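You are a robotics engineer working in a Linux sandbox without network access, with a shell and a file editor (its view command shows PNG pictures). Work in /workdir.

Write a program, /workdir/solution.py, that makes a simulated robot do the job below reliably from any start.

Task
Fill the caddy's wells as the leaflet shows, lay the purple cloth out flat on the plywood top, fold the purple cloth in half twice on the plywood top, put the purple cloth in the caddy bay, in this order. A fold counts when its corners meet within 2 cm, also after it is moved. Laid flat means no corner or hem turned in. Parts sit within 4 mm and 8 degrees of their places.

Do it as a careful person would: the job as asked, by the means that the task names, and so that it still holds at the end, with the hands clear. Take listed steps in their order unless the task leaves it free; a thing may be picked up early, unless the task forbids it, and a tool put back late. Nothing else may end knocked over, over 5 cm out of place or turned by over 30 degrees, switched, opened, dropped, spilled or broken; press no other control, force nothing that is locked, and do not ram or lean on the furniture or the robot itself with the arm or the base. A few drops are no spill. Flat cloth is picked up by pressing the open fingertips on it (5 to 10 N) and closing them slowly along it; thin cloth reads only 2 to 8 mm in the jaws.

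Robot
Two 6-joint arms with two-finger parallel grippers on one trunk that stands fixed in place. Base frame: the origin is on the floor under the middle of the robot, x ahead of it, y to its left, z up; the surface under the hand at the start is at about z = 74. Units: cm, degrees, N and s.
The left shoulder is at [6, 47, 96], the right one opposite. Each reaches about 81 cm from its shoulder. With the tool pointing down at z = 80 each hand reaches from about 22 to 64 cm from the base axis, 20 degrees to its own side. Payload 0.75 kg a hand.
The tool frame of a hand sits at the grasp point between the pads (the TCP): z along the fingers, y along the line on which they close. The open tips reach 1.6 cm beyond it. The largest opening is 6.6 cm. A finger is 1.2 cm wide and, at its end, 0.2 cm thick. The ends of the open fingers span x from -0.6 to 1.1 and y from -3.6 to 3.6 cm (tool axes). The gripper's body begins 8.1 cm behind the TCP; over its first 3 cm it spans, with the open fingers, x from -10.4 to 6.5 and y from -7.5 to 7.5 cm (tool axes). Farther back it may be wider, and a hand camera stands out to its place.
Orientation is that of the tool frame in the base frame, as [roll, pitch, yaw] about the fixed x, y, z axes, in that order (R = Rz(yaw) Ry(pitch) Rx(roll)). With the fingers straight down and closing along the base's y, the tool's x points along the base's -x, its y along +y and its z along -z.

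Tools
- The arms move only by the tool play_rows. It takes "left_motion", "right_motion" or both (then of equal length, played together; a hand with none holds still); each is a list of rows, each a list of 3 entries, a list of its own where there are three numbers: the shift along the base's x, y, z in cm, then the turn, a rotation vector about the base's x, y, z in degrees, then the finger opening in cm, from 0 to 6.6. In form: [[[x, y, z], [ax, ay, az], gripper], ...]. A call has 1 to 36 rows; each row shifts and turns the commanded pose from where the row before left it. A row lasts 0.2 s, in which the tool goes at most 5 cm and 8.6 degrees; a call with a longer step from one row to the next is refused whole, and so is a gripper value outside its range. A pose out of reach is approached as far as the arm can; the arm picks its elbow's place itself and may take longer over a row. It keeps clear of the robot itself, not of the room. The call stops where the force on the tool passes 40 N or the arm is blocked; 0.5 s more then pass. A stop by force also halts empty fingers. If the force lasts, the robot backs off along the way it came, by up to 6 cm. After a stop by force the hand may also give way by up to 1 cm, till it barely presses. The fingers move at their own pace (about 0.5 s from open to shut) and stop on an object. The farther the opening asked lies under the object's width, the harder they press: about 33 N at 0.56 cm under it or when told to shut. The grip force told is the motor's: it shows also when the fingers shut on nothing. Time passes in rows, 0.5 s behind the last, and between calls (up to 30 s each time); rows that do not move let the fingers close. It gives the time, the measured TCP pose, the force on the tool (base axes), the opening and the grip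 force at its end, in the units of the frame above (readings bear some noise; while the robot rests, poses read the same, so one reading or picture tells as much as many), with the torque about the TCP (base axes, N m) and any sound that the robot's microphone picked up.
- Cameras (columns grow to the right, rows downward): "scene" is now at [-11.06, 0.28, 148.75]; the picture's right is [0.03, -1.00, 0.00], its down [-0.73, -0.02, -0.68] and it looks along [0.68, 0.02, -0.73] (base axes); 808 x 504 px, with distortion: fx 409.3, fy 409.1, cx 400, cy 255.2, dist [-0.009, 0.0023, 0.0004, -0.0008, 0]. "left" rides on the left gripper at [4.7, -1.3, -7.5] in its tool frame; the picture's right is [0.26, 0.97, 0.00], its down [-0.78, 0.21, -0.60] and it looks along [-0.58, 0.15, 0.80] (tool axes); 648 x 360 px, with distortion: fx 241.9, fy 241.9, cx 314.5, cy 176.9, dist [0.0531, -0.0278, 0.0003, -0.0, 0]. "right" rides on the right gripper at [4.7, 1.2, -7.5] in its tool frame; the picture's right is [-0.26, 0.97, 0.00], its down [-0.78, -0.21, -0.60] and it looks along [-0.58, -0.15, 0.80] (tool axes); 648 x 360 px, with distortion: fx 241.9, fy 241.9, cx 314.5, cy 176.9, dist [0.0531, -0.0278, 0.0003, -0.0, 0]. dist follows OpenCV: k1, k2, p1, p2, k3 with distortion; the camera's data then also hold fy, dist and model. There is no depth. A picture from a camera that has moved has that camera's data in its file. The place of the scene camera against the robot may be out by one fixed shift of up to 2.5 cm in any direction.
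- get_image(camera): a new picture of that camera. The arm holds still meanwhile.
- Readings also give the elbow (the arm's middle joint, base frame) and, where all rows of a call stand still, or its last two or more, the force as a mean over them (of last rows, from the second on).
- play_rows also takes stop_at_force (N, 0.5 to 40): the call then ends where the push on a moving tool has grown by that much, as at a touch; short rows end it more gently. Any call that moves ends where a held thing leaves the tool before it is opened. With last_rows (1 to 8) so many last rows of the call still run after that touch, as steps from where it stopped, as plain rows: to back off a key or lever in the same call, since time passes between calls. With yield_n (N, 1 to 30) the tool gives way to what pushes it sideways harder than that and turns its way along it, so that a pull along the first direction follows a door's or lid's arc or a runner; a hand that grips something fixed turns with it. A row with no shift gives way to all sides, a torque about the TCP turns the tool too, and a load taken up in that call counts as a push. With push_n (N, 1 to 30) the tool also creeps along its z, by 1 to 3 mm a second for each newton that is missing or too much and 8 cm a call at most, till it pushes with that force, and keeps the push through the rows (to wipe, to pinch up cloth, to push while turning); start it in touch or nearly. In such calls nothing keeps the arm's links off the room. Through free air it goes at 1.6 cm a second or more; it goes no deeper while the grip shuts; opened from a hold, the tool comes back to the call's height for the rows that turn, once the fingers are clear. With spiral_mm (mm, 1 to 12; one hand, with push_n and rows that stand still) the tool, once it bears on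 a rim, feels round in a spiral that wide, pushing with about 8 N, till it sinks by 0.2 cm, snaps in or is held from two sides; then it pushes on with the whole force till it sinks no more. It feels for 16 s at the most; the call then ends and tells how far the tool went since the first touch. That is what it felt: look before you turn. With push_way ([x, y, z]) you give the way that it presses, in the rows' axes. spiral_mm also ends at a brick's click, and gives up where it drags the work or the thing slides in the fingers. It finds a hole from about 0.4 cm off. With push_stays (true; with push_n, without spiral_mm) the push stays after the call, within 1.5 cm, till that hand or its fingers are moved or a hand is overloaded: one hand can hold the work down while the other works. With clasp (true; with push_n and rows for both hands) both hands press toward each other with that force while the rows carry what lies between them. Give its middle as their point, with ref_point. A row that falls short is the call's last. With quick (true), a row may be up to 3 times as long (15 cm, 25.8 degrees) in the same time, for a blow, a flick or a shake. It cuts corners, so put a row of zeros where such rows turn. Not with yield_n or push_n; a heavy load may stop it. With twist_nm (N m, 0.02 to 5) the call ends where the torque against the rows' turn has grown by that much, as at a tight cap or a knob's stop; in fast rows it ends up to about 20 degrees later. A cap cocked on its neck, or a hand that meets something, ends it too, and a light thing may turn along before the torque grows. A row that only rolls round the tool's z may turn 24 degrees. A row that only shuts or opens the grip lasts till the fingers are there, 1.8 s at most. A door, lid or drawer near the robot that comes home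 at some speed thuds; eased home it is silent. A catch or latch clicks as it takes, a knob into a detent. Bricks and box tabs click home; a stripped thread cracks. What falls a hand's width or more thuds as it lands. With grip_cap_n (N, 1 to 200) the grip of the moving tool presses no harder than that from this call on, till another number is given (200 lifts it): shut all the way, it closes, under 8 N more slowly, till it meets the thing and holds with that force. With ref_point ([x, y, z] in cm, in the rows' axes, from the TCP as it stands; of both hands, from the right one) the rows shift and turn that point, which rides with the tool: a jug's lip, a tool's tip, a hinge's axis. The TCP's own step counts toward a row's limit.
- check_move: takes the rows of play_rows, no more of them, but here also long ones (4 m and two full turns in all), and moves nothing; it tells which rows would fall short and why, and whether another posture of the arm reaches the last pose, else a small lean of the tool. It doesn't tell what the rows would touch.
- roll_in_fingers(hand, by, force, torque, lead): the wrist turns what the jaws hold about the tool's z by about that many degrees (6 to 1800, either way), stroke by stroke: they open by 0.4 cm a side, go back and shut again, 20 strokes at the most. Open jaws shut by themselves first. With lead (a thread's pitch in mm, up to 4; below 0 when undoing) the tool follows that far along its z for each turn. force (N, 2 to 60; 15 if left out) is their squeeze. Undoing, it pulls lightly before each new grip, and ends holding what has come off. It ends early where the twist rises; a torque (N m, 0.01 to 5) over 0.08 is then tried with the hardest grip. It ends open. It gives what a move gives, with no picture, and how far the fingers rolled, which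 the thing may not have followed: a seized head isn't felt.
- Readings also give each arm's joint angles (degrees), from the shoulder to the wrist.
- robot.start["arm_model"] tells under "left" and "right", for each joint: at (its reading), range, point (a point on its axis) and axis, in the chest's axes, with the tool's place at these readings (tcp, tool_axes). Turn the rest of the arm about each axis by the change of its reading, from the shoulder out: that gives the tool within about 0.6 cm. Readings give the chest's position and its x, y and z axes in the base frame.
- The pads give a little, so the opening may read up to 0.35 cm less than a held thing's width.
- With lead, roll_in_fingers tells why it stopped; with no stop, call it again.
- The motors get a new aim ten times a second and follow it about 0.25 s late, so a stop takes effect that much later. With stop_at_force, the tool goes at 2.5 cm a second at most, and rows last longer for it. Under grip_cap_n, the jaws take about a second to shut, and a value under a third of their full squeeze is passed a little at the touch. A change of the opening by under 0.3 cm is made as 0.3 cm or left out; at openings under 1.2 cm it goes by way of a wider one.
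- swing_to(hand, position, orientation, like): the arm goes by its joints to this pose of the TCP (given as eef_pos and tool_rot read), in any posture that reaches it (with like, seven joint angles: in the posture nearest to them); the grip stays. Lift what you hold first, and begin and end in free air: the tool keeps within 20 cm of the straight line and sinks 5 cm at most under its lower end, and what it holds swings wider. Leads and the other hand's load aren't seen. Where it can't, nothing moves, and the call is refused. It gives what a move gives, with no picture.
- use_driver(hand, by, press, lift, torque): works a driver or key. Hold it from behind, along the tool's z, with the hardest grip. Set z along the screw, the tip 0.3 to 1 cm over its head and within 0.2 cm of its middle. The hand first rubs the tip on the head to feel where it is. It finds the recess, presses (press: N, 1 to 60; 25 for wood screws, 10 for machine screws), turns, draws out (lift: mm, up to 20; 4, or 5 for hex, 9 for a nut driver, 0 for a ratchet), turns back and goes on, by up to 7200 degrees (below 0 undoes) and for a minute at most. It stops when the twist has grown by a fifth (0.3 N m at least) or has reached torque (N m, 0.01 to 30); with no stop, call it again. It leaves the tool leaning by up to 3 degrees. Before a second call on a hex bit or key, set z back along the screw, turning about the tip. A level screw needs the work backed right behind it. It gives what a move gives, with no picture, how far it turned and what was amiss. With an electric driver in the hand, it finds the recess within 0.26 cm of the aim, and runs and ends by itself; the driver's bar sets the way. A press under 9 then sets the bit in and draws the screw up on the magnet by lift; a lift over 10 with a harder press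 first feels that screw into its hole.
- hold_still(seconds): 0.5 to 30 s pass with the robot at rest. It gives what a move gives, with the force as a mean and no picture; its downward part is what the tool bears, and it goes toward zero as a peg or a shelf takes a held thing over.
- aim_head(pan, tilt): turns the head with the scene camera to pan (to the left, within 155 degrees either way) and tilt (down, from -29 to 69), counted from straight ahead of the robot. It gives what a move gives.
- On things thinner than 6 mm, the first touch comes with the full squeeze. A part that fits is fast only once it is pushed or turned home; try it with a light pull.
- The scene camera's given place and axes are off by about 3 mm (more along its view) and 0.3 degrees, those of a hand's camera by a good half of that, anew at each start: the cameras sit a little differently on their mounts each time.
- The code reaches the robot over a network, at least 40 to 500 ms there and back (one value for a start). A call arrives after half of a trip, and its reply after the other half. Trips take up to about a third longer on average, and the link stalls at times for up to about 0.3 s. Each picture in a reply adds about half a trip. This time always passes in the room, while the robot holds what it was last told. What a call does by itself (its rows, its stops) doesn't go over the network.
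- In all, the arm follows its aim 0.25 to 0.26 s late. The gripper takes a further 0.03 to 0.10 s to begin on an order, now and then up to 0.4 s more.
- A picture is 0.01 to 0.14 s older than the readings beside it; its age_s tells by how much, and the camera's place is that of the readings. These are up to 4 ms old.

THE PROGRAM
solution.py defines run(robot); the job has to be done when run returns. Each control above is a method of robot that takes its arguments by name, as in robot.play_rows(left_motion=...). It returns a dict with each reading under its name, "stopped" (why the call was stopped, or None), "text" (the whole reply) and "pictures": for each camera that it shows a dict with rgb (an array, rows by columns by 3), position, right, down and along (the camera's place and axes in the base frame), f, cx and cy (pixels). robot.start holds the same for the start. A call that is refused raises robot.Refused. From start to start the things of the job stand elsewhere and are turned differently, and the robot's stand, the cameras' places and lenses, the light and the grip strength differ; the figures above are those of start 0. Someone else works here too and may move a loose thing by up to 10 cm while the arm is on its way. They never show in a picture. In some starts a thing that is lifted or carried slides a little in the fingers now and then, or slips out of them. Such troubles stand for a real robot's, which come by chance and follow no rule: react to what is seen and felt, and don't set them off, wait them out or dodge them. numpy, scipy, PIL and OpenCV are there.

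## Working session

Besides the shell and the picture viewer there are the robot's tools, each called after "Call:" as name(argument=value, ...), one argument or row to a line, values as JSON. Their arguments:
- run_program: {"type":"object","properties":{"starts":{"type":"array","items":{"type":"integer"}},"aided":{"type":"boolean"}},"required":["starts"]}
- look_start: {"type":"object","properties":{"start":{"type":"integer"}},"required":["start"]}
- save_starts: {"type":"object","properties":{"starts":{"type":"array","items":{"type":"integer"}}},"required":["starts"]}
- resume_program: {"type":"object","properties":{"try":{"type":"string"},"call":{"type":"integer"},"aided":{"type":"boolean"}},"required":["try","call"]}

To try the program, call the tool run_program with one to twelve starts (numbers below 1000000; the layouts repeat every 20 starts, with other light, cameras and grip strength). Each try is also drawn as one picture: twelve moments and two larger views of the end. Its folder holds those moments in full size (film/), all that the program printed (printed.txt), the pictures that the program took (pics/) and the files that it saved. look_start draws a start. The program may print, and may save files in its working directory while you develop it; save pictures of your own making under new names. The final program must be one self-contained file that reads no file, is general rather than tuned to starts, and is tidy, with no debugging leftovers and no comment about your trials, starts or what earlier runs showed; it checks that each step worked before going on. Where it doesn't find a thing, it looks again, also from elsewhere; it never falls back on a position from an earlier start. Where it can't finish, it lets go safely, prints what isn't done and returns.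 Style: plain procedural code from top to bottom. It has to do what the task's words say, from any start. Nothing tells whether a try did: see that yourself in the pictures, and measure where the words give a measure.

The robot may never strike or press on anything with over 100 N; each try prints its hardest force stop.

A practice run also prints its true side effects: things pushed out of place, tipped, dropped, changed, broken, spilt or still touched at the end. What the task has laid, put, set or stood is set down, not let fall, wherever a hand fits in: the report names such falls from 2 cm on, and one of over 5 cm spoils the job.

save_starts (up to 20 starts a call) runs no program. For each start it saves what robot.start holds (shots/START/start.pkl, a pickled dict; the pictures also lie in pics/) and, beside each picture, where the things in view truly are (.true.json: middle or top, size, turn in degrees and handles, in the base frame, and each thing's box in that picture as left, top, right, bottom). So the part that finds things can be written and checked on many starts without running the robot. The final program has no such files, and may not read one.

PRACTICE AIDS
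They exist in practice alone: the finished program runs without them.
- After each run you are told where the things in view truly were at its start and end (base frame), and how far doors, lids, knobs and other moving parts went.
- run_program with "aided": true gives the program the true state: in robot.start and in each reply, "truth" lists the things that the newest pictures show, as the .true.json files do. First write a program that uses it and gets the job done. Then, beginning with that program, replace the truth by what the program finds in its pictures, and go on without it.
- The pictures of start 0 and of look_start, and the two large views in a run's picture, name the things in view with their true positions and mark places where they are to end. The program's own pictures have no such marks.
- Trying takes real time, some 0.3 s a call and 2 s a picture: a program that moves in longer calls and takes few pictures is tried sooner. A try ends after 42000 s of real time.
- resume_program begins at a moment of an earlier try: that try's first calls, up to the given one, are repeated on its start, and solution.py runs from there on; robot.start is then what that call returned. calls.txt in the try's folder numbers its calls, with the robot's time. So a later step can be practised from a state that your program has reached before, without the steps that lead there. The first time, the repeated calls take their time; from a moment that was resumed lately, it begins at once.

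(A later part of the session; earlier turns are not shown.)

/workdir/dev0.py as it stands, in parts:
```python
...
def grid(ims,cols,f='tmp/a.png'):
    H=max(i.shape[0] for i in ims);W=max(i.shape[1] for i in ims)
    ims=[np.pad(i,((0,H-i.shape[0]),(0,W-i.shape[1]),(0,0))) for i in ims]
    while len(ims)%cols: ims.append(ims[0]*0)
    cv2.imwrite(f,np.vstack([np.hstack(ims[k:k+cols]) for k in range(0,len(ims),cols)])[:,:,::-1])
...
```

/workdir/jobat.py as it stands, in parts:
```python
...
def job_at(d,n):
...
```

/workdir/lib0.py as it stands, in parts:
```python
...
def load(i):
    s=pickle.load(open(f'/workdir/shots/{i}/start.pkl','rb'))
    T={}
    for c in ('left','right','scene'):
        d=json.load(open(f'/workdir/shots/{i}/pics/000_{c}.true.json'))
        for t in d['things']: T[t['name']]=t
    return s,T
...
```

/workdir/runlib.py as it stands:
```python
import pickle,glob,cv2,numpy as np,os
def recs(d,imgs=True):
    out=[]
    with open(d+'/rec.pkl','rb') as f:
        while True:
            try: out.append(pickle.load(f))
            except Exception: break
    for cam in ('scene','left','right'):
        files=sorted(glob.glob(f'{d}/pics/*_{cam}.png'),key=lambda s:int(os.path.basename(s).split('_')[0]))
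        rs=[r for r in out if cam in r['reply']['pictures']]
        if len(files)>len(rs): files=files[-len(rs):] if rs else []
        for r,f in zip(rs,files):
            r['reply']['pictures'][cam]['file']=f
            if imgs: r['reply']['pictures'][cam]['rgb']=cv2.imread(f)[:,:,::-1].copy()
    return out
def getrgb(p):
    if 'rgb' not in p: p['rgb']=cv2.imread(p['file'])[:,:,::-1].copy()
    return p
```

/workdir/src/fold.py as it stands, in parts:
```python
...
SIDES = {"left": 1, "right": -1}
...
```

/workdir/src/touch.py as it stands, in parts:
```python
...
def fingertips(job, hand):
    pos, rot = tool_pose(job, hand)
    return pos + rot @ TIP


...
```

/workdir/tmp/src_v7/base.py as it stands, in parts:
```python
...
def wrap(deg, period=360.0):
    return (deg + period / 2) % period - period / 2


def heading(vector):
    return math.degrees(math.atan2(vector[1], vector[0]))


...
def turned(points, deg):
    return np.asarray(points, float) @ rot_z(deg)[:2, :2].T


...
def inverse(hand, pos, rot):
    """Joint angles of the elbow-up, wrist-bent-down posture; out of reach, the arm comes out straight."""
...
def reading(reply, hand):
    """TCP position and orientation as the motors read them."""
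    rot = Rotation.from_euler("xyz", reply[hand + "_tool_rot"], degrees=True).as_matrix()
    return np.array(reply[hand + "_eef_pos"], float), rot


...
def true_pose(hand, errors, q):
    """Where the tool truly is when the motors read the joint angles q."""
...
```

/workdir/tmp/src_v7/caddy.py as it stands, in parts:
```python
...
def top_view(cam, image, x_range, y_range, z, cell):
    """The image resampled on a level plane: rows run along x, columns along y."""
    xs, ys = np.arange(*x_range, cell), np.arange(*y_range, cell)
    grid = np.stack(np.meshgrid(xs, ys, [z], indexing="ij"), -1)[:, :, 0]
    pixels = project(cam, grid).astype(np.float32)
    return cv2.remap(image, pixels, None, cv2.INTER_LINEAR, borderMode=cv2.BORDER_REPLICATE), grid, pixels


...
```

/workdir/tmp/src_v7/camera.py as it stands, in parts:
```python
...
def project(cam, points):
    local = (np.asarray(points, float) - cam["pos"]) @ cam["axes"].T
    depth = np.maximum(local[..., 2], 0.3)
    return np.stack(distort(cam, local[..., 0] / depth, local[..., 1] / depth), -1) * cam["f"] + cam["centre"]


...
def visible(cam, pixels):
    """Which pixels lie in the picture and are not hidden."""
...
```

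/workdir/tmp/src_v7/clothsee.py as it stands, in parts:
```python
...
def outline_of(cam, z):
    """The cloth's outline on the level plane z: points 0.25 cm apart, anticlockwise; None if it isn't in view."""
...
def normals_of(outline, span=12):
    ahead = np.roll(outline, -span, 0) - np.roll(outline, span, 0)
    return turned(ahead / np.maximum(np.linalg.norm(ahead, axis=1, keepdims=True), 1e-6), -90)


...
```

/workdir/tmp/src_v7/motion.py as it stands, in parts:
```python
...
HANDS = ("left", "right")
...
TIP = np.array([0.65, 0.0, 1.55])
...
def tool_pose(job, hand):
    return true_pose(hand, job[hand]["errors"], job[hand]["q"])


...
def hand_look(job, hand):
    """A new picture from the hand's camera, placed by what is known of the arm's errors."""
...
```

View /workdir/tmp/a.png

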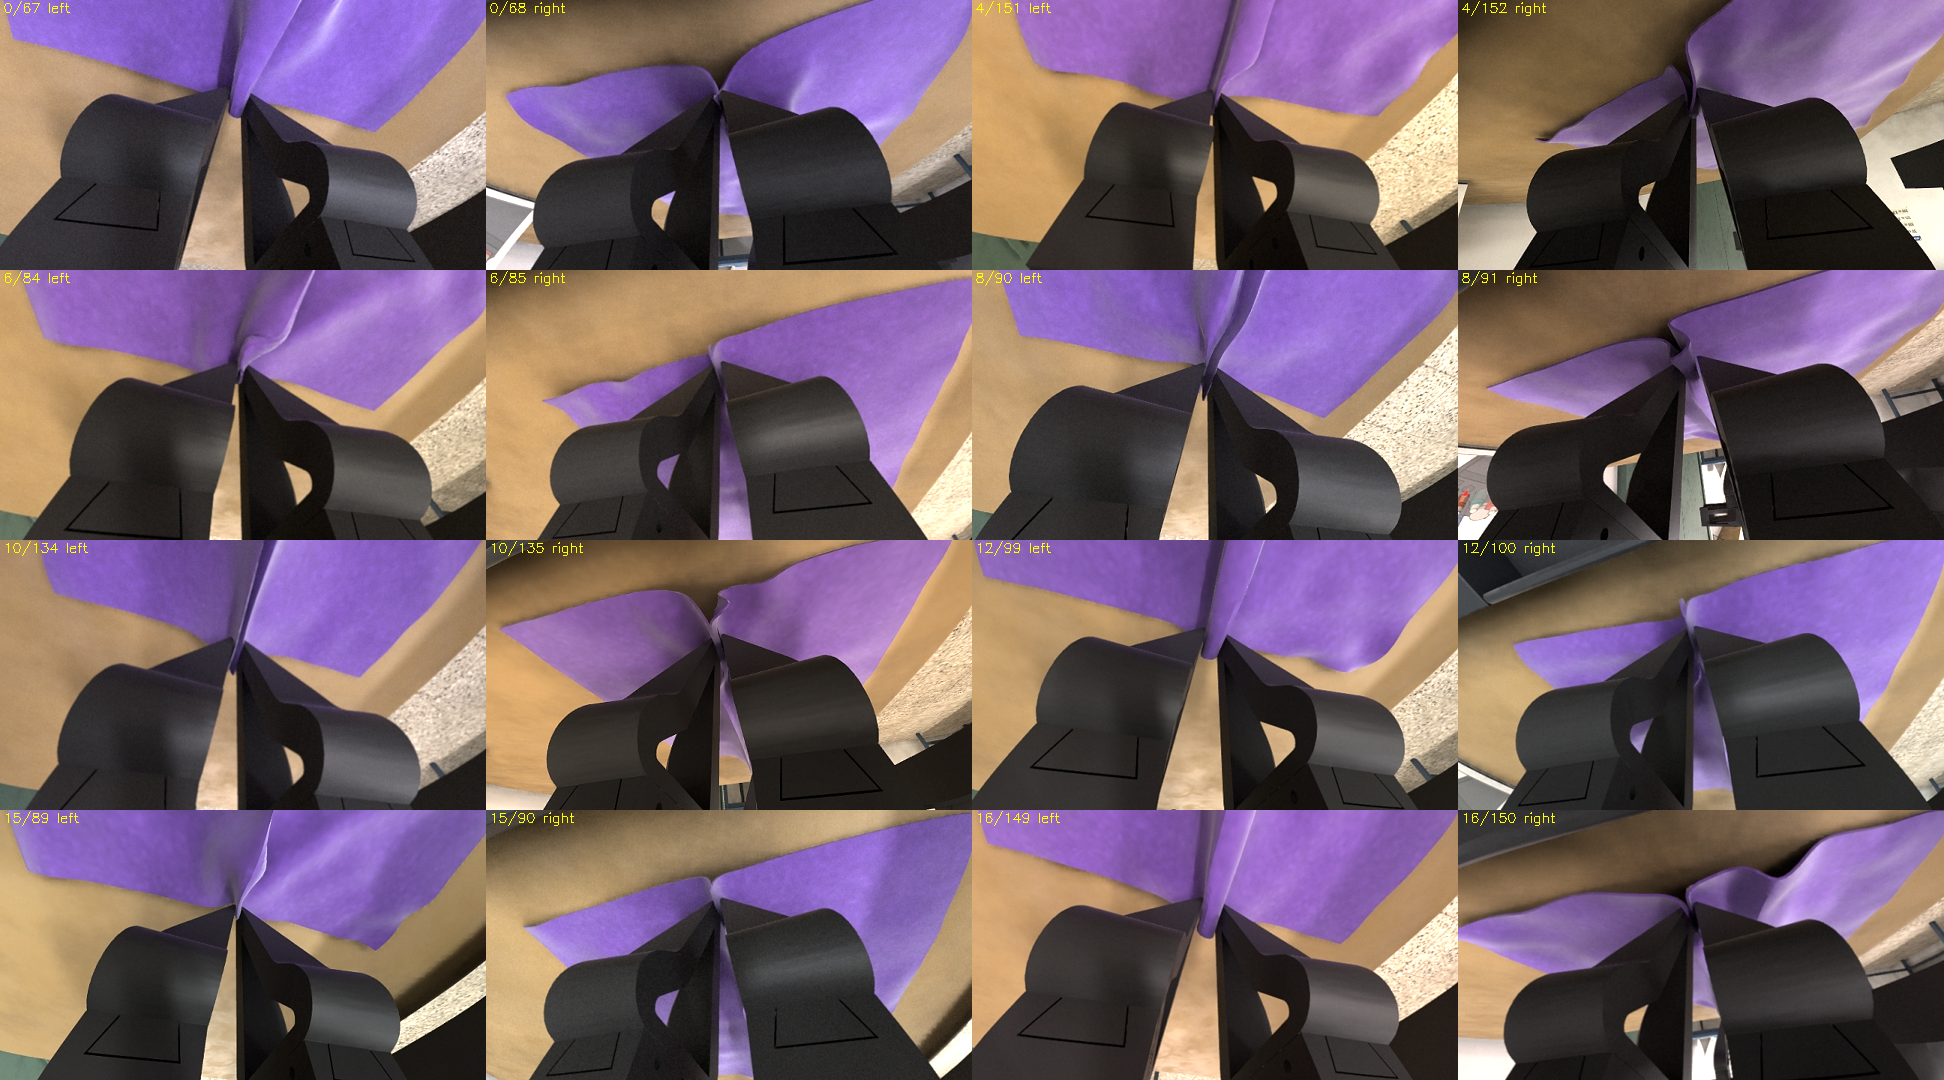

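```bash
cd /workdir && cat > t50.py <<'EOF'
from dev0 import *
from jobat import job_at
cases={0:(67,68),1:(202,203),4:(151,152),6:(84,85),8:(90,91),10:(134,135),12:(99,100),15:(89,90),16:(149,150),17:(93,94)}
out={}
for s,ns in cases.items():
    d='030_start%d'%s
    job,truth,_=job_at(d,ns[1])
    R=recs('runs/'+d,False)
    cams={}
    for hand,n in zip(HANDS,ns):
        class Rb:
            def get_image(self,camera):
                r=R[n]['reply'];getrgb(r['pictures'][camera]);return r
        job['robot']=Rb()
        cams[hand]=hand_look(job,hand)
    job.pop('robot')
    out[s]=(job,cams,np.array(truth['purple cloth']['own_corners'])+job['shift'])
pickle.dump(out,open('tmp/tents.pkl','wb'))
EOF
time python3 t50.py; for s in 0 6 10 15 17 8 1 16; do grep -E "GAPS (fold1|fold2|bay)|FLAPS (tent|laid) 1" runs/030_start$s/log.txt | cut -c1-200 | sed "s/^/$s /"; done
```

```text
0 [66 157 756] FLAPS tent 1 left tip [38.8, 32.7, 76.7] hold 0.78 A[12.8, 1.2, 0.0] B[-11.7, 1.6, 0.0] top 77.7
0 [66 157 756] FLAPS tent 1 right tip [41.6, 7.0, 75.6] hold 0.26 C[-12.6, -2.2, 0.0] D[11.4, -2.5, 0.1] top 77.7
0 [70 164 814] FLAPS laid 1 left tip [30.1, 34.0, 74.5] hold 0.78 A[13.2, 1.3, 0.0] B[11.2, 2.1, 0.0] top 75.9
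0 [70 164 814] FLAPS laid 1 right tip [31.9, 8.1, 74.6] hold 0.27 C[12.0, -1.5, 0.0] D[11.6, -2.6, 0.0] top 75.9
0 [75 177 859] GAPS fold1 [2.3, 1.5, 29.8, 29.5, 28.5, 30.8] [[44.0, 34.7, 74.1], [41.9, 35.7, 74.1], [43.0, 6.2, 74.1], [42.3, 4.9, 74.1]] top 75.5
0 [108 239 1150] GAPS fold2 [1.8, 1.4, 1.1, 2.5, 1.4, 1.6] [[43.0, 38.1, 75.1], [41.3, 37.7, 74.8], [43.3, 39.0, 74.1], [42.7, 37.7, 74.1]] top 76.5
0 [159 337 1815] GAPS bay [1.3, 1.1, 1.2, 1.6, 0.8, 1.4] [[28.2, -1.9, 75.3], [29.5, -1.9, 75.2], [28.1, -2.1, 74.5], [28.6, -1.1, 74.5]] top 77.3
6 [83 206 1031] FLAPS tent 1 left tip [42.1, 24.4, 76.4] hold 0.23 A[10.9, 2.5, 0.0] D[-11.7, 2.0, 0.0] top 77.8
6 [83 206 1031] FLAPS tent 1 right tip [42.7, -2.1, 75.5] hold 0.24 B[11.3, -0.4, 1.0] C[-13.5, -1.0, 0.0] top 77.8
6 [87 213 1100] FLAPS laid 1 left tip [30.0, 25.5, 74.3] hold 0.23 A[11.1, 2.7, 0.0] D[10.7, 2.7, 0.0] top 75.8
6 [87 213 1100] FLAPS laid 1 right tip [31.3, -1.1, 74.7] hold 0.26 B[11.7, -0.2, 1.0] C[12.6, -0.3, 0.0] top 75.8
6 [92 224 1141] GAPS fold1 [29.6, 29.7, 0.4, 0.9, 29.7, 29.7] [[41.8, 27.9, 74.1], [43.1, -1.7, 74.7], [43.8, -1.7, 74.1], [41.4, 27.9, 74.1]] top 75.7
6 [119 271 1394] GAPS fold2 [1.3, 1.9, 0.5, 0.7, 1.7, 1.3] [[41.6, 26.8, 75.2], [41.8, 27.9, 74.5], [42.4, 27.9, 74.1], [41.1, 27.0, 75.2]] top 76.5
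6 [170 363 2003] GAPS bay [0.5, 1.3, 0.5, 1.0, 1.4, 0.4] [[32.2, -9.3, 77.5], [32.3, -9.4, 77.0], [31.7, -9.4, 76.2], [32.4, -9.7, 77.2]] top 77.5
10 [133 315 1397] FLAPS tent 1 left tip [42.3, 30.6, 77.1] hold 0.32 A[-11.4, 2.0, 0.0] D[10.8, 1.2, 0.0] top 78.6
10 [133 315 1397] FLAPS tent 1 right tip [40.9, 5.0, 75.8] hold 0.3 B[-11.4, -2.0, 0.2] C[11.5, -2.9, 0.1] top 78.6
10 [137 322 1470] FLAPS laid 1 left tip [29.8, 31.7, 74.6] hold 0.32 A[11.0, 1.8, 0.0] D[11.4, 1.6, 0.0] top 76.1
10 [137 322 1470] FLAPS laid 1 right tip [30.6, 6.0, 74.6] hold 0.32 B[11.4, -2.2, 0.0] C[11.8, -2.7, 0.1] top 76.1
10 [142 336 1536] GAPS fold1 [29.5, 29.9, 0.4, 0.6, 30.1, 29.3] [[41.0, 32.9, 74.1], [41.5, 3.4, 74.1], [41.6, 2.8, 74.3], [41.4, 32.7, 74.1]] top 76.3
10 [168 383 1783] GAPS fold2 [0.9, 0.6, 0.4, 0.5, 1.0, 0.7] [[41.7, 36.3, 74.9], [41.3, 36.1, 74.1], [41.4, 35.6, 74.3], [41.7, 36.0, 74.7]] top 76.9
10 [219 481 2350] GAPS bay [1.4, 0.9, 0.7, 0.6, 1.6, 0.9] [[32.5, -4.2, 75.2], [33.4, -3.4, 74.5], [33.2, -2.9, 74.7], [32.7, -3.6, 75.0]] top 78.9
15 [88 210 1084] FLAPS tent 1 left tip [36.9, 29.4, 76.6] hold 0.23 A[12.3, 1.7, 0.0] D[-11.2, 1.2, 0.6] top 78.1
15 [88 210 1084] FLAPS tent 1 right tip [37.8, 2.4, 75.5] hold 0.23 B[13.2, -1.1, 0.0] C[-13.2, -1.0, 0.0] top 78.1
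15 [92 217 1146] FLAPS laid 1 left tip [29.9, 30.5, 74.5] hold 0.26 A[12.9, 1.7, 0.0] D[11.0, 2.2, 0.0] top 76.2
15 [92 217 1146] FLAPS laid 1 right tip [31.7, 3.4, 74.5] hold 0.23 B[13.5, -1.1, 0.1] C[13.3, -0.1, 0.0] top 76.2
15 [97 230 1189] GAPS fold1 [29.9, 29.6, 2.1, 1.0, 28.9, 30.6] [[43.6, 31.6, 74.1], [44.2, 1.7, 74.2], [44.1, 2.7, 74.1], [41.6, 32.2, 74.1]] top 75.6
15 [130 290 1477] GAPS fold2 [1.3, 2.3, 1.7, 1.1, 1.7, 2.0] [[43.6, 33.4, 75.5], [43.8, 33.3, 74.2], [43.6, 34.4, 74.1], [42.0, 33.0, 75.0]] top 76.3
15 [174 371 2012] GAPS bay [1.5, 1.4, 1.0, 0.9, 1.5, 1.7] [[22.1, -6.2, 76.0], [21.9, -5.7, 74.6], [22.2, -6.5, 74.5], [23.0, -6.5, 75.7]] top 76.1
17 [92 223 1073] FLAPS tent 1 left tip [47.1, 32.5, 76.5] hold 0.31 A[-10.6, 1.6, 0.5] D[11.6, 1.4, 0.0] top 77.8
17 [92 223 1073] FLAPS tent 1 right tip [46.8, 7.4, 75.1] hold 0.25 B[-11.5, -2.3, 0.0] C[11.1, -3.2, 0.1] top 77.8
17 [96 230 1136] FLAPS laid 1 left tip [32.3, 33.8, 74.3] hold 0.31 A[11.6, 1.6, 0.0] D[12.0, 1.8, 0.5] top 76.9
17 [96 230 1136] FLAPS laid 1 right tip [33.4, 8.7, 74.9] hold 0.25 B[11.2, -2.9, 0.0] C[11.3, -2.9, 0.3] top 76.9
17 [101 244 1193] GAPS fold1 [29.6, 29.8, 0.6, 0.4, 29.7, 29.7] [[44.4, 34.0, 74.1], [43.8, 4.4, 74.1], [43.5, 4.3, 74.4], [44.8, 34.1, 74.5]] top 76.8
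17 [127 293 1438] GAPS fold2 [1.3, 0.6, 0.9, 0.3, 1.2, 0.5] [[45.9, 37.0, 75.1], [45.8, 36.1, 74.1], [45.7, 36.0, 74.4], [46.0, 36.5, 74.4]] top 77.2
17 [171 379 2051] GAPS bay [2.0, 1.1, 1.0, 0.3, 2.0, 1.0] [[37.8, -3.6, 75.4], [38.2, -1.9, 74.5], [38.3, -1.8, 74.8], [37.9, -2.8, 74.8]] top 78.4
8 [89 236 1072] FLAPS tent 1 left tip [38.7, 37.2, 76.8] hold 0.32 B[10.9, 2.3, 0.0] C[-11.1, 3.3, 0.0] top 78.3
8 [89 236 1072] FLAPS tent 1 right tip [38.2, 12.0, 75.1] hold 0.86 A[11.9, -2.2, 0.0] D[-13.0, -0.9, 0.0] top 78.3
8 [93 245 1150] FLAPS laid 1 left tip [30.1, 38.7, 74.4] hold 0.32 B[11.6, 1.3, 0.3] C[11.1, 2.8, 0.4] top 76.3
8 [93 245 1150] FLAPS laid 1 right tip [31.1, 13.2, 74.6] hold 0.29 A[9.7, -2.8, 0.0] D[9.6, 1.6, 0.0] top 76.3
8 [98 264 1260] GAPS fold1 [29.6, 26.6, 4.5, 1.6, 31.1, 25.1] [[40.5, 9.5, 74.1], [41.6, 39.1, 74.4], [41.1, 40.6, 74.5], [40.3, 14.0, 74.1]] top 76.4
8 [124 316 1512] GAPS fold2 [2.9, 4.5, 4.5, 1.6, 1.6, 3.5] [[40.4, 40.2, 74.1], [42.6, 42.1, 74.1], [42.0, 40.6, 74.1], [40.2, 44.7, 74.1]] top 78.1
8 [169 412 2119] GAPS bay [3.2, 3.6, 4.4, 1.3, 2.0, 3.1] [[33.3, 3.2, 74.5], [31.1, 0.9, 74.7], [31.7, 2.0, 74.9], [33.4, -1.2, 74.5]] top 77.6
1 [201 473 2250] FLAPS tent 1 left tip [46.1, 33.5, 76.2] hold 0.21 A[-11.3, 1.4, 0.0] B[10.8, 0.1, 2.0] top 78.5
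1 [201 473 2250] FLAPS tent 1 right tip [46.7, 8.4, 74.8] hold 0.28 C[11.8, -2.9, 0.6] D[-10.7, -3.2, 0.0] top 78.5
1 [205 480 2307] FLAPS laid 1 left tip [33.4, 34.6, 74.2] hold 0.21 A[11.7, 2.1, 0.0] B[11.1, 0.8, 2.3] top 76.7
1 [205 480 2307] FLAPS laid 1 right tip [36.6, 9.1, 74.8] hold 0.28 C[11.4, -1.4, 1.1] D[3.7, 1.3, 0.0] top 76.7
1 [210 493 2353] GAPS fold1 [2.7, 8.3, 26.7, 27.8, 29.0, 25.4] [[46.3, 35.0, 74.1], [45.5, 33.8, 76.4], [44.1, 6.1, 75.2], [36.8, 10.0, 74.1]] top 77.0
1 [236 537 2521] GAPS fold2 [2.1, 8.9, 10.0, 2.0, 1.8, 8.0] [[48.2, 37.8, 75.1], [46.5, 38.9, 74.5], [46.6, 37.0, 75.0], [39.0, 41.6, 74.1]] top 77.5
1 [280 616 3244] GAPS bay [2.3, 7.0, 8.0, 2.6, 3.0, 5.8] [[36.4, -2.8, 75.2], [38.5, -3.5, 74.7], [38.8, -1.0, 75.2], [43.7, -6.0, 74.5]] top 77.5
16 [148 384 1737] FLAPS tent 1 left tip [36.5, 37.2, 77.0] hold 0.95 A[-11.5, 1.8, 0.0] B[12.9, 0.8, 0.0] top 78.2
16 [148 384 1737] FLAPS tent 1 right tip [36.9, 11.0, 74.6] hold 0.28 C[11.6, -2.7, 0.9] D[-11.7, -1.6, 0.0] top 78.2
16 [152 393 1833] FLAPS laid 1 left tip [29.6, 38.5, 74.7] hold 0.95 A[11.5, 2.2, 0.0] B[13.4, 1.2, 0.0] top 76.3
16 [152 393 1833] FLAPS laid 1 right tip [31.4, 12.3, 74.5] hold 0.25 C[11.4, -2.4, 0.1] D[5.0, 1.8, 0.0] top 76.3
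16 [157 412 1931] GAPS fold1 [2.4, 7.8, 26.8, 29.7, 31.0, 26.0] [[41.2, 39.4, 74.1], [43.2, 38.0, 74.1], [41.3, 8.4, 74.4], [35.2, 13.3, 74.1]] top 75.9
16 [184 466 2175] GAPS fold2 [2.3, 7.9, 7.8, 2.5, 0.9, 8.7] [[41.2, 41.0, 75.0], [43.0, 42.1, 74.1], [41.1, 40.5, 74.3], [35.1, 45.7, 74.1]] top 77.1
16 [229 559 2739] GAPS bay [1.9, 8.1, 7.5, 2.8, 1.4, 8.5] [[28.0, 2.2, 75.3], [26.5, 1.3, 74.5], [28.2, 3.5, 74.9], [34.4, -1.7, 74.5]] top 77.4
real	2m42.981s
user	2m40.338s
sys	0m3.513s
```

```bash
cd /workdir && cat > t51.py <<'EOF'
from dev0 import *
T=pickle.load(open('tmp/tents.pkl','rb'));ims=[]
for s,(job,cams,c) in T.items():
    for hand in HANDS:
        cam=dict(cams[hand]);tip=fingertips(job,hand)
        cam['hidden']=cv2.dilate(cam['hidden'],np.ones((7,7),np.uint8))
        o=outline_of(cam,74.2)
        seen=ndimage.minimum_filter1d(visible(cam,project(cam,np.c_[o,np.full(len(o),74.2)])),5,mode='wrap')
        half=18;size=300;cell=2*half/size;m=tip[:2]
        im=top_view(cam,cam['rgb'],(m[0]-half,m[0]+half-cell/2),(m[1]-half,m[1]+half-cell/2),74.2,cell)[0][::-1,::-1].copy()
        im=np.clip(im*(170/max(np.percentile(im.mean(2),90),1)),0,255).astype(np.uint8)
        px=lambda p:tuple(int(round(v)) for v in (size-1-(p[1]-m[1]+half)/cell,size-1-(p[0]-m[0]+half)/cell))
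        for p,k in zip(o[::2],seen[::2]): cv2.circle(im,px(p),0,(255,255,255) if k else (255,0,0),-1)
        for p in c: cv2.circle(im,px(p),3,(0,255,0),1)
        cv2.circle(im,px(m),3,(255,255,0),1)
        cv2.putText(im,'%d %s'%(s,hand),(3,12),0,.45,(255,255,0),1);ims.append(im)
grid(ims,6)
EOF
python3 t51.py
```

```text
(no output)
```

View /workdir/tmp/a.png

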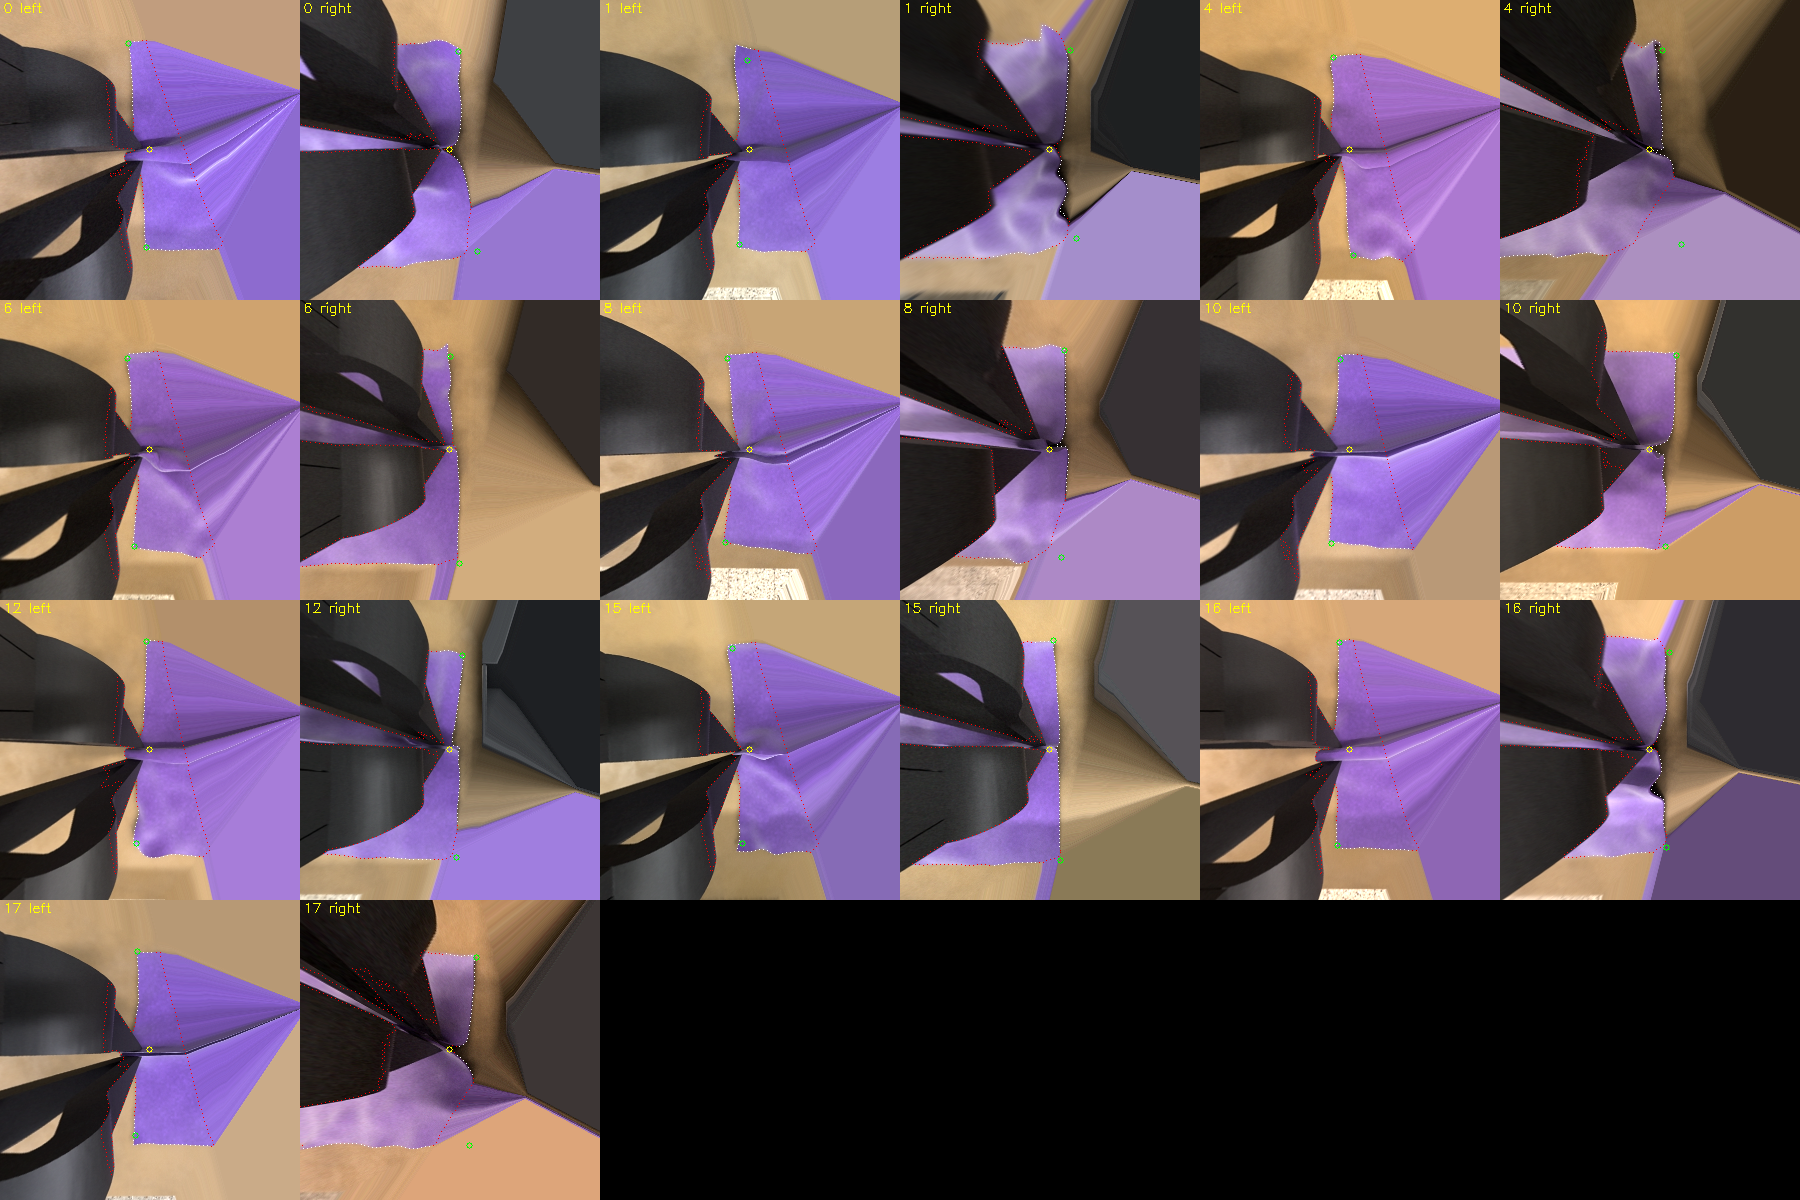

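```bash
cd /workdir && cat > t52.py <<'EOF'
from dev0 import *
T=pickle.load(open('tmp/tents.pkl','rb'))
final={0:(2.0,-.4),1:(-.6,7.7),4:(-.1,4.5),6:(.4,-.9),8:(.5,.1),10:(.4,.4),12:(3.8,.4),15:(1.9,.2),16:(1.9,6.4),17:(.4,.1)}
for hi,hand in enumerate(HANDS):
  for s,(job,cams,c) in T.items():
        cam=dict(cams[hand]);tip=fingertips(job,hand);rot=tool_pose(job,hand)[1]
        yaw=wrap(heading(rot[:,1]),180)
        cam['hidden']=cv2.dilate(cam['hidden'],np.ones((7,7),np.uint8))
        o=outline_of(cam,74.2)
        seen=ndimage.minimum_filter1d(visible(cam,project(cam,np.c_[o,np.full(len(o),74.2)])),5,mode='wrap')
        P=turned(o-tip[:2],-yaw)*[1,SIDES[hand]];N=turned(normals_of(o,3),-yaw)
        r=[]
        for end in (-1,1):
            k=seen&(P[:,0]*end>7)&(N[:,0]*end>0.8)&(P[:,1]>-8)
            r.append((np.median(P[k,0]) if k.sum()>3 else np.nan,k.sum(),P[k,1].mean() if k.any() else 0))
        C=turned(c[:,:2]-tip[:2],-yaw);C=C[np.argsort(np.linalg.norm(C,axis=1))[:2]]
        print(hand,s,'yaw %.0f'%yaw,'meas %.1f'%(r[0][0]+r[1][0]),'true %.1f'%C[:,0].sum(),'final',final[s][hi],'hold',job[hand]['opening'],np.round(r,1).tolist(),'tip z %.1f'%(tip[2]-74),'tilt %.0f'%np.degrees(np.arccos(-rot[2,2])))
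EOF
python3 t52.py
```

```text
left 0 yaw 6 meas 0.7 true 1.2 final 2.0 hold 0.78 [[-12.4, 31.0, -2.5], [13.1, 6.0, 0.4]] tip z 2.7 tilt 0
left 1 yaw 1 meas 0.0 true -0.6 final -0.6 hold 0.21 [[-12.3, 30.0, -2.2], [12.3, 9.0, 0.4]] tip z 2.2 tilt 0
left 4 yaw -0 meas -1.7 true -1.7 final -0.1 hold 0.2 [[-13.0, 23.0, -3.1], [11.3, 11.0, 0.6]] tip z 2.9 tilt 1
left 6 yaw 1 meas -0.7 true -0.7 final 0.4 hold 0.23 [[-12.3, 30.0, -1.7], [11.6, 12.0, 0.9]] tip z 2.4 tilt 0
left 8 yaw 2 meas -0.5 true -0.2 final 0.5 hold 0.32 [[-12.0, 35.0, -2.0], [11.5, 11.0, 0.8]] tip z 2.8 tilt 0
left 10 yaw -1 meas -0.2 true -0.5 final 0.4 hold 0.32 [[-11.6, 39.0, -2.5], [11.4, 8.0, 0.2]] tip z 3.1 tilt 0
left 12 yaw -2 meas 0.4 true 1.7 final 3.8 hold 0.91 [[-12.6, 27.0, -2.9], [13.0, 4.0, 0.3]] tip z 2.5 tilt 0
left 15 yaw 2 meas 0.2 true 0.9 final 1.9 hold 0.23 [[-12.5, 33.0, -2.3], [12.7, 10.0, 0.6]] tip z 2.6 tilt 0
left 16 yaw 2 meas 1.1 true 1.5 final 1.9 hold 0.95 [[-12.0, 36.0, -2.6], [13.1, 4.0, 0.1]] tip z 3.0 tilt 0
left 17 yaw 0 meas 0.2 true 1.4 final 0.4 hold 0.31 [[-11.4, 37.0, -2.7], [11.6, 8.0, 0.3]] tip z 2.5 tilt 1
right 0 yaw 6 meas -0.1 true -0.9 final -0.4 hold 0.26 [[-13.1, 25.0, -4.1], [13.0, 19.0, -0.5]] tip z 1.6 tilt 16
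right 1 yaw 1 meas 0.8 true 1.1 final 7.7 hold 0.28 [[-12.4, 30.0, -3.4], [13.2, 16.0, -1.2]] tip z 0.7 tilt 37
right 4 yaw -15 meas -1.7 true 1.9 final 4.5 hold 0.26 [[-14.4, 25.0, -5.1], [12.8, 5.0, -3.0]] tip z 1.1 tilt 33
right 6 yaw 1 meas -1.3 true -2.5 final -0.9 hold 0.24 [[-13.7, 21.0, -4.9], [12.3, 6.0, -0.6]] tip z 1.6 tilt 0
right 8 yaw -4 meas -1.3 true -0.9 final 0.1 hold 0.86 [[-13.5, 23.0, -4.7], [12.2, 22.0, -1.6]] tip z 1.1 tilt 34
right 10 yaw -0 meas -0.1 true -0.3 final 0.4 hold 0.3 [[-11.8, 29.0, -3.1], [11.7, 22.0, 0.3]] tip z 1.9 tilt 15
right 12 yaw -2 meas -1.5 true -1.6 final 0.4 hold 0.24 [[-13.3, 23.0, -4.3], [11.7, 11.0, -0.3]] tip z 1.7 tilt 4
right 15 yaw 2 meas -0.6 true -0.2 final 0.2 hold 0.23 [[-13.5, 22.0, -4.7], [12.9, 9.0, -0.2]] tip z 1.5 tilt 1
right 16 yaw 3 meas 0.8 true -0.3 final 6.4 hold 0.28 [[-12.5, 30.0, -4.3], [13.3, 12.0, -0.3]] tip z 0.7 tilt 26
right 17 yaw -16 meas -1.8 true 1.0 final 0.1 hold 0.25 [[-13.0, 38.0, -3.5], [11.2, 17.0, -1.9]] tip z 1.2 tilt 34
```

```bash
cd /workdir && cat > t53.py <<'EOF'
from dev0 import *
T=pickle.load(open('tmp/tents.pkl','rb'))
cases={0:67,1:202,4:151,6:84,8:90,10:134,12:99,15:89,16:149,17:93}
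for hand in HANDS:
  for s,n in cases.items():
    job=T[s][0];R=recs('runs/030_start%d'%s,False);row=[]
    k=max(i for i in range(n) if R[i]['args'].get('push_n'))
    for i in (k-1,k,n-1):
        pos,rot=true_pose(hand,job[hand]['errors'],inverse(hand,*reading(R[i]['reply'],hand)))
        y=rot[:,1]*np.sign(rot[0,1])
        row.append('farup %5.1f lean %5.1f tip %s'%(np.degrees(np.arcsin(y[2])),np.degrees(np.arcsin(rot[2,0])),(pos+rot@TIP-[0,0,74]).round(1).tolist()))
    print(hand,s,' | '.join(row),R[k]['args']['push_n'],inverse(hand,*reading(R[k]['reply'],hand)).round(0).tolist())
EOF
python3 t53.py
```

```text
left 0 farup   0.1 lean  -0.2 tip [38.7, 33.0, 0.7] | farup   0.7 lean   0.3 tip [38.9, 32.7, 0.4] | farup  -0.1 lean  -0.2 tip [38.8, 32.7, 2.7] 16 [25.0, 25.0, 121.0, -3.0, 32.0, 124.0]
left 1 farup  -0.3 lean  -0.1 tip [45.9, 33.5, 0.6] | farup   1.0 lean   0.4 tip [46.5, 33.3, 0.1] | farup  -0.1 lean   0.1 tip [46.1, 33.5, 2.2] 20 [20.0, 34.0, 102.0, -3.0, 42.0, 113.0]
left 4 farup  -0.1 lean   0.3 tip [40.7, 38.9, 0.6] | farup   0.4 lean   0.5 tip [40.9, 38.9, 0.4] | farup  -0.5 lean  -0.1 tip [40.7, 38.8, 2.9] 16 [11.0, 26.0, 120.0, 2.0, 33.0, 101.0]
left 6 farup  -0.3 lean  -0.1 tip [41.8, 24.9, 0.4] | farup   1.2 lean   0.8 tip [42.4, 24.3, 0.2] | farup  -0.1 lean   0.1 tip [42.1, 24.4, 2.4] 16 [32.0, 34.0, 102.0, -1.0, 42.0, 122.0]
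left 8 farup  -0.4 lean  -0.1 tip [38.6, 37.7, 0.5] | farup   0.1 lean   0.0 tip [38.8, 37.6, -0.0] | farup  -0.2 lean   0.3 tip [38.7, 37.2, 2.8] 20 [14.0, 24.0, 123.0, 0.0, 32.0, 108.0]
left 10 farup  -0.4 lean  -0.3 tip [42.0, 30.9, 0.5] | farup   0.1 lean  -0.0 tip [42.3, 30.7, -0.0] | farup  -0.1 lean   0.3 tip [42.3, 30.6, 3.1] 16 [21.0, 30.0, 110.0, 1.0, 42.0, 110.0]
left 12 farup  -0.1 lean   0.3 tip [42.1, 27.4, 0.7] | farup   0.7 lean   0.9 tip [42.4, 27.1, 0.3] | farup  -0.5 lean   0.2 tip [42.2, 27.3, 2.5] 16 [28.0, 32.0, 106.0, 4.0, 38.0, 115.0]
left 15 farup   0.1 lean   0.1 tip [36.8, 29.6, 0.7] | farup   0.8 lean   0.5 tip [37.0, 29.2, 0.4] | farup  -0.2 lean  -0.1 tip [36.9, 29.4, 2.6] 20 [32.0, 27.0, 118.0, -3.0, 35.0, 126.0]
left 16 farup   0.3 lean  -0.0 tip [36.6, 37.4, 0.7] | farup   1.2 lean   0.4 tip [36.9, 37.2, 0.3] | farup  -0.6 lean  -0.0 tip [36.5, 37.2, 3.0] 20 [17.0, 22.0, 128.0, -1.0, 29.0, 110.0]
left 17 farup  -0.2 lean  -0.2 tip [47.4, 33.0, 0.5] | farup   0.9 lean   0.1 tip [47.9, 32.7, 0.2] | farup  -0.9 lean   0.3 tip [47.1, 32.5, 2.5] 16 [18.0, 36.0, 99.0, -2.0, 44.0, 109.0]
right 0 farup  -0.0 lean -15.7 tip [41.5, 6.3, 0.6] | farup   1.5 lean -18.5 tip [41.7, 7.8, 0.4] | farup   0.3 lean -16.1 tip [41.6, 7.0, 1.6] 16 [54.0, 67.0, 38.0, 12.0, 60.0, -48.0]
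right 1 farup  -0.2 lean -35.9 tip [46.2, 6.6, 0.9] | farup   1.8 lean -39.5 tip [46.8, 8.6, 0.8] | farup   0.4 lean -37.2 tip [46.7, 8.4, 0.8] 20 [47.0, 68.0, 43.0, 34.0, 42.0, -71.0]
right 4 farup  -0.1 lean -35.8 tip [40.6, 13.0, 0.8] | farup   0.4 lean -39.4 tip [41.3, 14.2, 0.6] | farup  -0.3 lean -33.3 tip [40.5, 12.7, 1.0] 16 [59.0, 69.0, 41.0, 14.0, 31.0, -24.0]
right 6 farup  -0.0 lean   0.0 tip [42.4, -2.3, 0.6] | farup   1.4 lean  -1.5 tip [42.9, -1.5, 0.5] | farup  -0.0 lean   0.1 tip [42.7, -2.1, 1.5] 16 [51.0, 63.0, 43.0, -3.0, 73.0, -44.0]
right 8 farup  -0.1 lean -36.2 tip [39.3, 11.8, 1.0] | farup   0.3 lean -39.8 tip [39.8, 13.2, 0.6] | farup   0.2 lean -33.5 tip [38.2, 12.0, 1.1] 20 [55.0, 68.0, 42.0, 26.0, 39.0, -50.0]
right 10 farup   0.3 lean -16.5 tip [42.0, 4.9, 1.1] | farup   0.8 lean -18.4 tip [42.2, 5.6, 0.5] | farup  -0.5 lean -14.6 tip [40.9, 5.0, 1.8] 16 [53.0, 69.0, 33.0, 12.0, 62.0, -40.0]
right 12 farup  -0.2 lean  -3.6 tip [41.1, -0.1, 0.6] | farup   1.4 lean  -5.7 tip [41.5, 1.1, 0.5] | farup   0.2 lean  -4.1 tip [41.5, 0.6, 1.7] 16 [53.0, 62.0, 47.0, 1.0, 65.0, -36.0]
right 15 farup   0.1 lean  -0.3 tip [37.2, 1.8, 0.6] | farup   1.6 lean  -2.6 tip [37.7, 3.1, 0.4] | farup   0.3 lean  -0.7 tip [37.8, 2.4, 1.5] 20 [58.0, 61.0, 48.0, -3.0, 66.0, -37.0]
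right 16 farup  -0.2 lean -27.7 tip [37.5, 11.0, 0.8] | farup   1.3 lean -32.0 tip [37.8, 13.0, 0.4] | farup  -0.8 lean -25.4 tip [36.9, 11.0, 0.6] 20 [59.0, 68.0, 40.0, 18.0, 45.0, -49.0]
right 17 farup   0.2 lean -36.5 tip [47.5, 7.4, 1.0] | farup   1.3 lean -39.7 tip [48.0, 8.7, 0.8] | farup  -0.9 lean -33.6 tip [46.8, 7.4, 1.1] 16 [48.0, 69.0, 41.0, 28.0, 38.0, -44.0]
```

```bash
cd /workdir && cat > t54.py <<'EOF'
from dev0 import *
for s,n in {0:67,10:134}.items():
    R=recs('runs/030_start%d'%s,False)
    k=max(i for i in range(n) if R[i]['args'].get('push_n'))
    print(R[k]['t']-R[k-1]['t'],[r[2] for r in R[k]['args']['left_motion']]);print(R[k]['reply']['text'][:1500])
EOF
python3 t54.py
```

```text
9.099999999999994 [6.0, 6.0, 6.0, 6.0, 6.0, 6.0, 5.142857142857143, 4.285714285714286, 3.428571428571429, 2.5714285714285716, 1.7142857142857144, 0.8571428571428577, 0.0, 0.0]
t: 155.0
left_eef_pos: [38.3, 32.16, 75.7]
left_tool_rot: [-177.8, 0.2, -83.2]
left_contact_force: [-6.1, 2.9, 21.2]
left_mean force: [-5.06, 1.97, 18.95]
left_ft_torque: [-0.16, 0.12, 0.09]
left_opening: 0.83
left_gripper_force: 33.6
left_joint angles: [25.4, 25.3, 0.0, 120.8, -2.5, 32.1, 124.3]
left_elbow: [22.5, 39.2, 120.6]
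right_eef_pos: [40.9, 7.36, 75.99]
right_tool_rot: [-176.2, 18.6, -81.9]
right_contact_force: [0.0, 1.4, 17.1]
right_mean force: [-2.22, -2.21, 16.57]
right_ft_torque: [-0.35, 0.27, 0.02]
right_opening: 0.27
right_gripper_force: 14.5
right_joint angles: [54.2, 67.1, 0.0, 37.0, 11.4, 60.2, -47.6]
right_elbow: [23.51, -22.71, 102.18]
left joints allow a turn about the tool's z of: [300.0, -50.0]
right joints allow a turn about the tool's z of: [220.0, -120.0]
chest position: [-0.05, -0.01, 96.01]
chest axes: [[1.0, 0.0, 0.0006], [0.0, 1.0, 0.0003], [-0.0006, -0.0003, 1.0]]
head pan, tilt: [0.0, 48.9]
2.2000000000000455 [6.0, 6.0, 6.0, 6.0, 6.0, 6.0, 5.142857142857143, 4.285714285714286, 3.428571428571429, 2.5714285714285716, 1.7142857142857144, 0.8571428571428577, 0.0, 0.0]
t: 307.6
left_eef_pos: [42.1, 32.89, 75.83]
left_tool_rot: [177.6, -0.1, -90.2]
left_contact_force: [-7.9, 3.3, 14.1]
left_mean force: [-7.72, 3.51, 17.29]
left_ft_torque: [-0.12, -0.07, -0.11]
left_opening: 5.11
left_gripper_force: 1.8
left_joint angles: [20.8, 30.5, 0.0, 109.8, 1.5, 42.0, 109.5]
left_elbow: [24.98, 39.8, 118.8]
right_eef_pos: [42.12, 7.16, 76.15]
right_tool_rot: [-179.3, 19.5, -90.8]
right_contact_force: [-1.9, -2.1, 16.0]
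right_mean force: [-2.3, -3.67, 12.43]
right_ft_torque: [-0.15, 0.51, 0.12]
right_opening: 5.06
right_gripper_force: 0.9
right_joint angles: [53.0, 69.0, 0.0, 33.0, 12.1, 62.3, -40.3]
right_elbow: [24.11, -22.91, 101.2]
right hand out of reach, approached as far as the arm can: row 7 (row 7: joint 2 at its end (1 is at the shoulder); short by 0.0 cm and 0.0 degrees)
left joints allow a turn about the tool's z of: [280.0, -60.0]
right joints allow a turn about the tool's z of: [0.0, -130.0]
chest position: [-0.04, -0.02, 96.02]
chest axes: [[1.0, 0.0, 0.0005], [0.0, 1.0, 0.0003], [-0.0005, -0.0003, 1.0]]
head pan, tilt: [0.0, 49.0]
```

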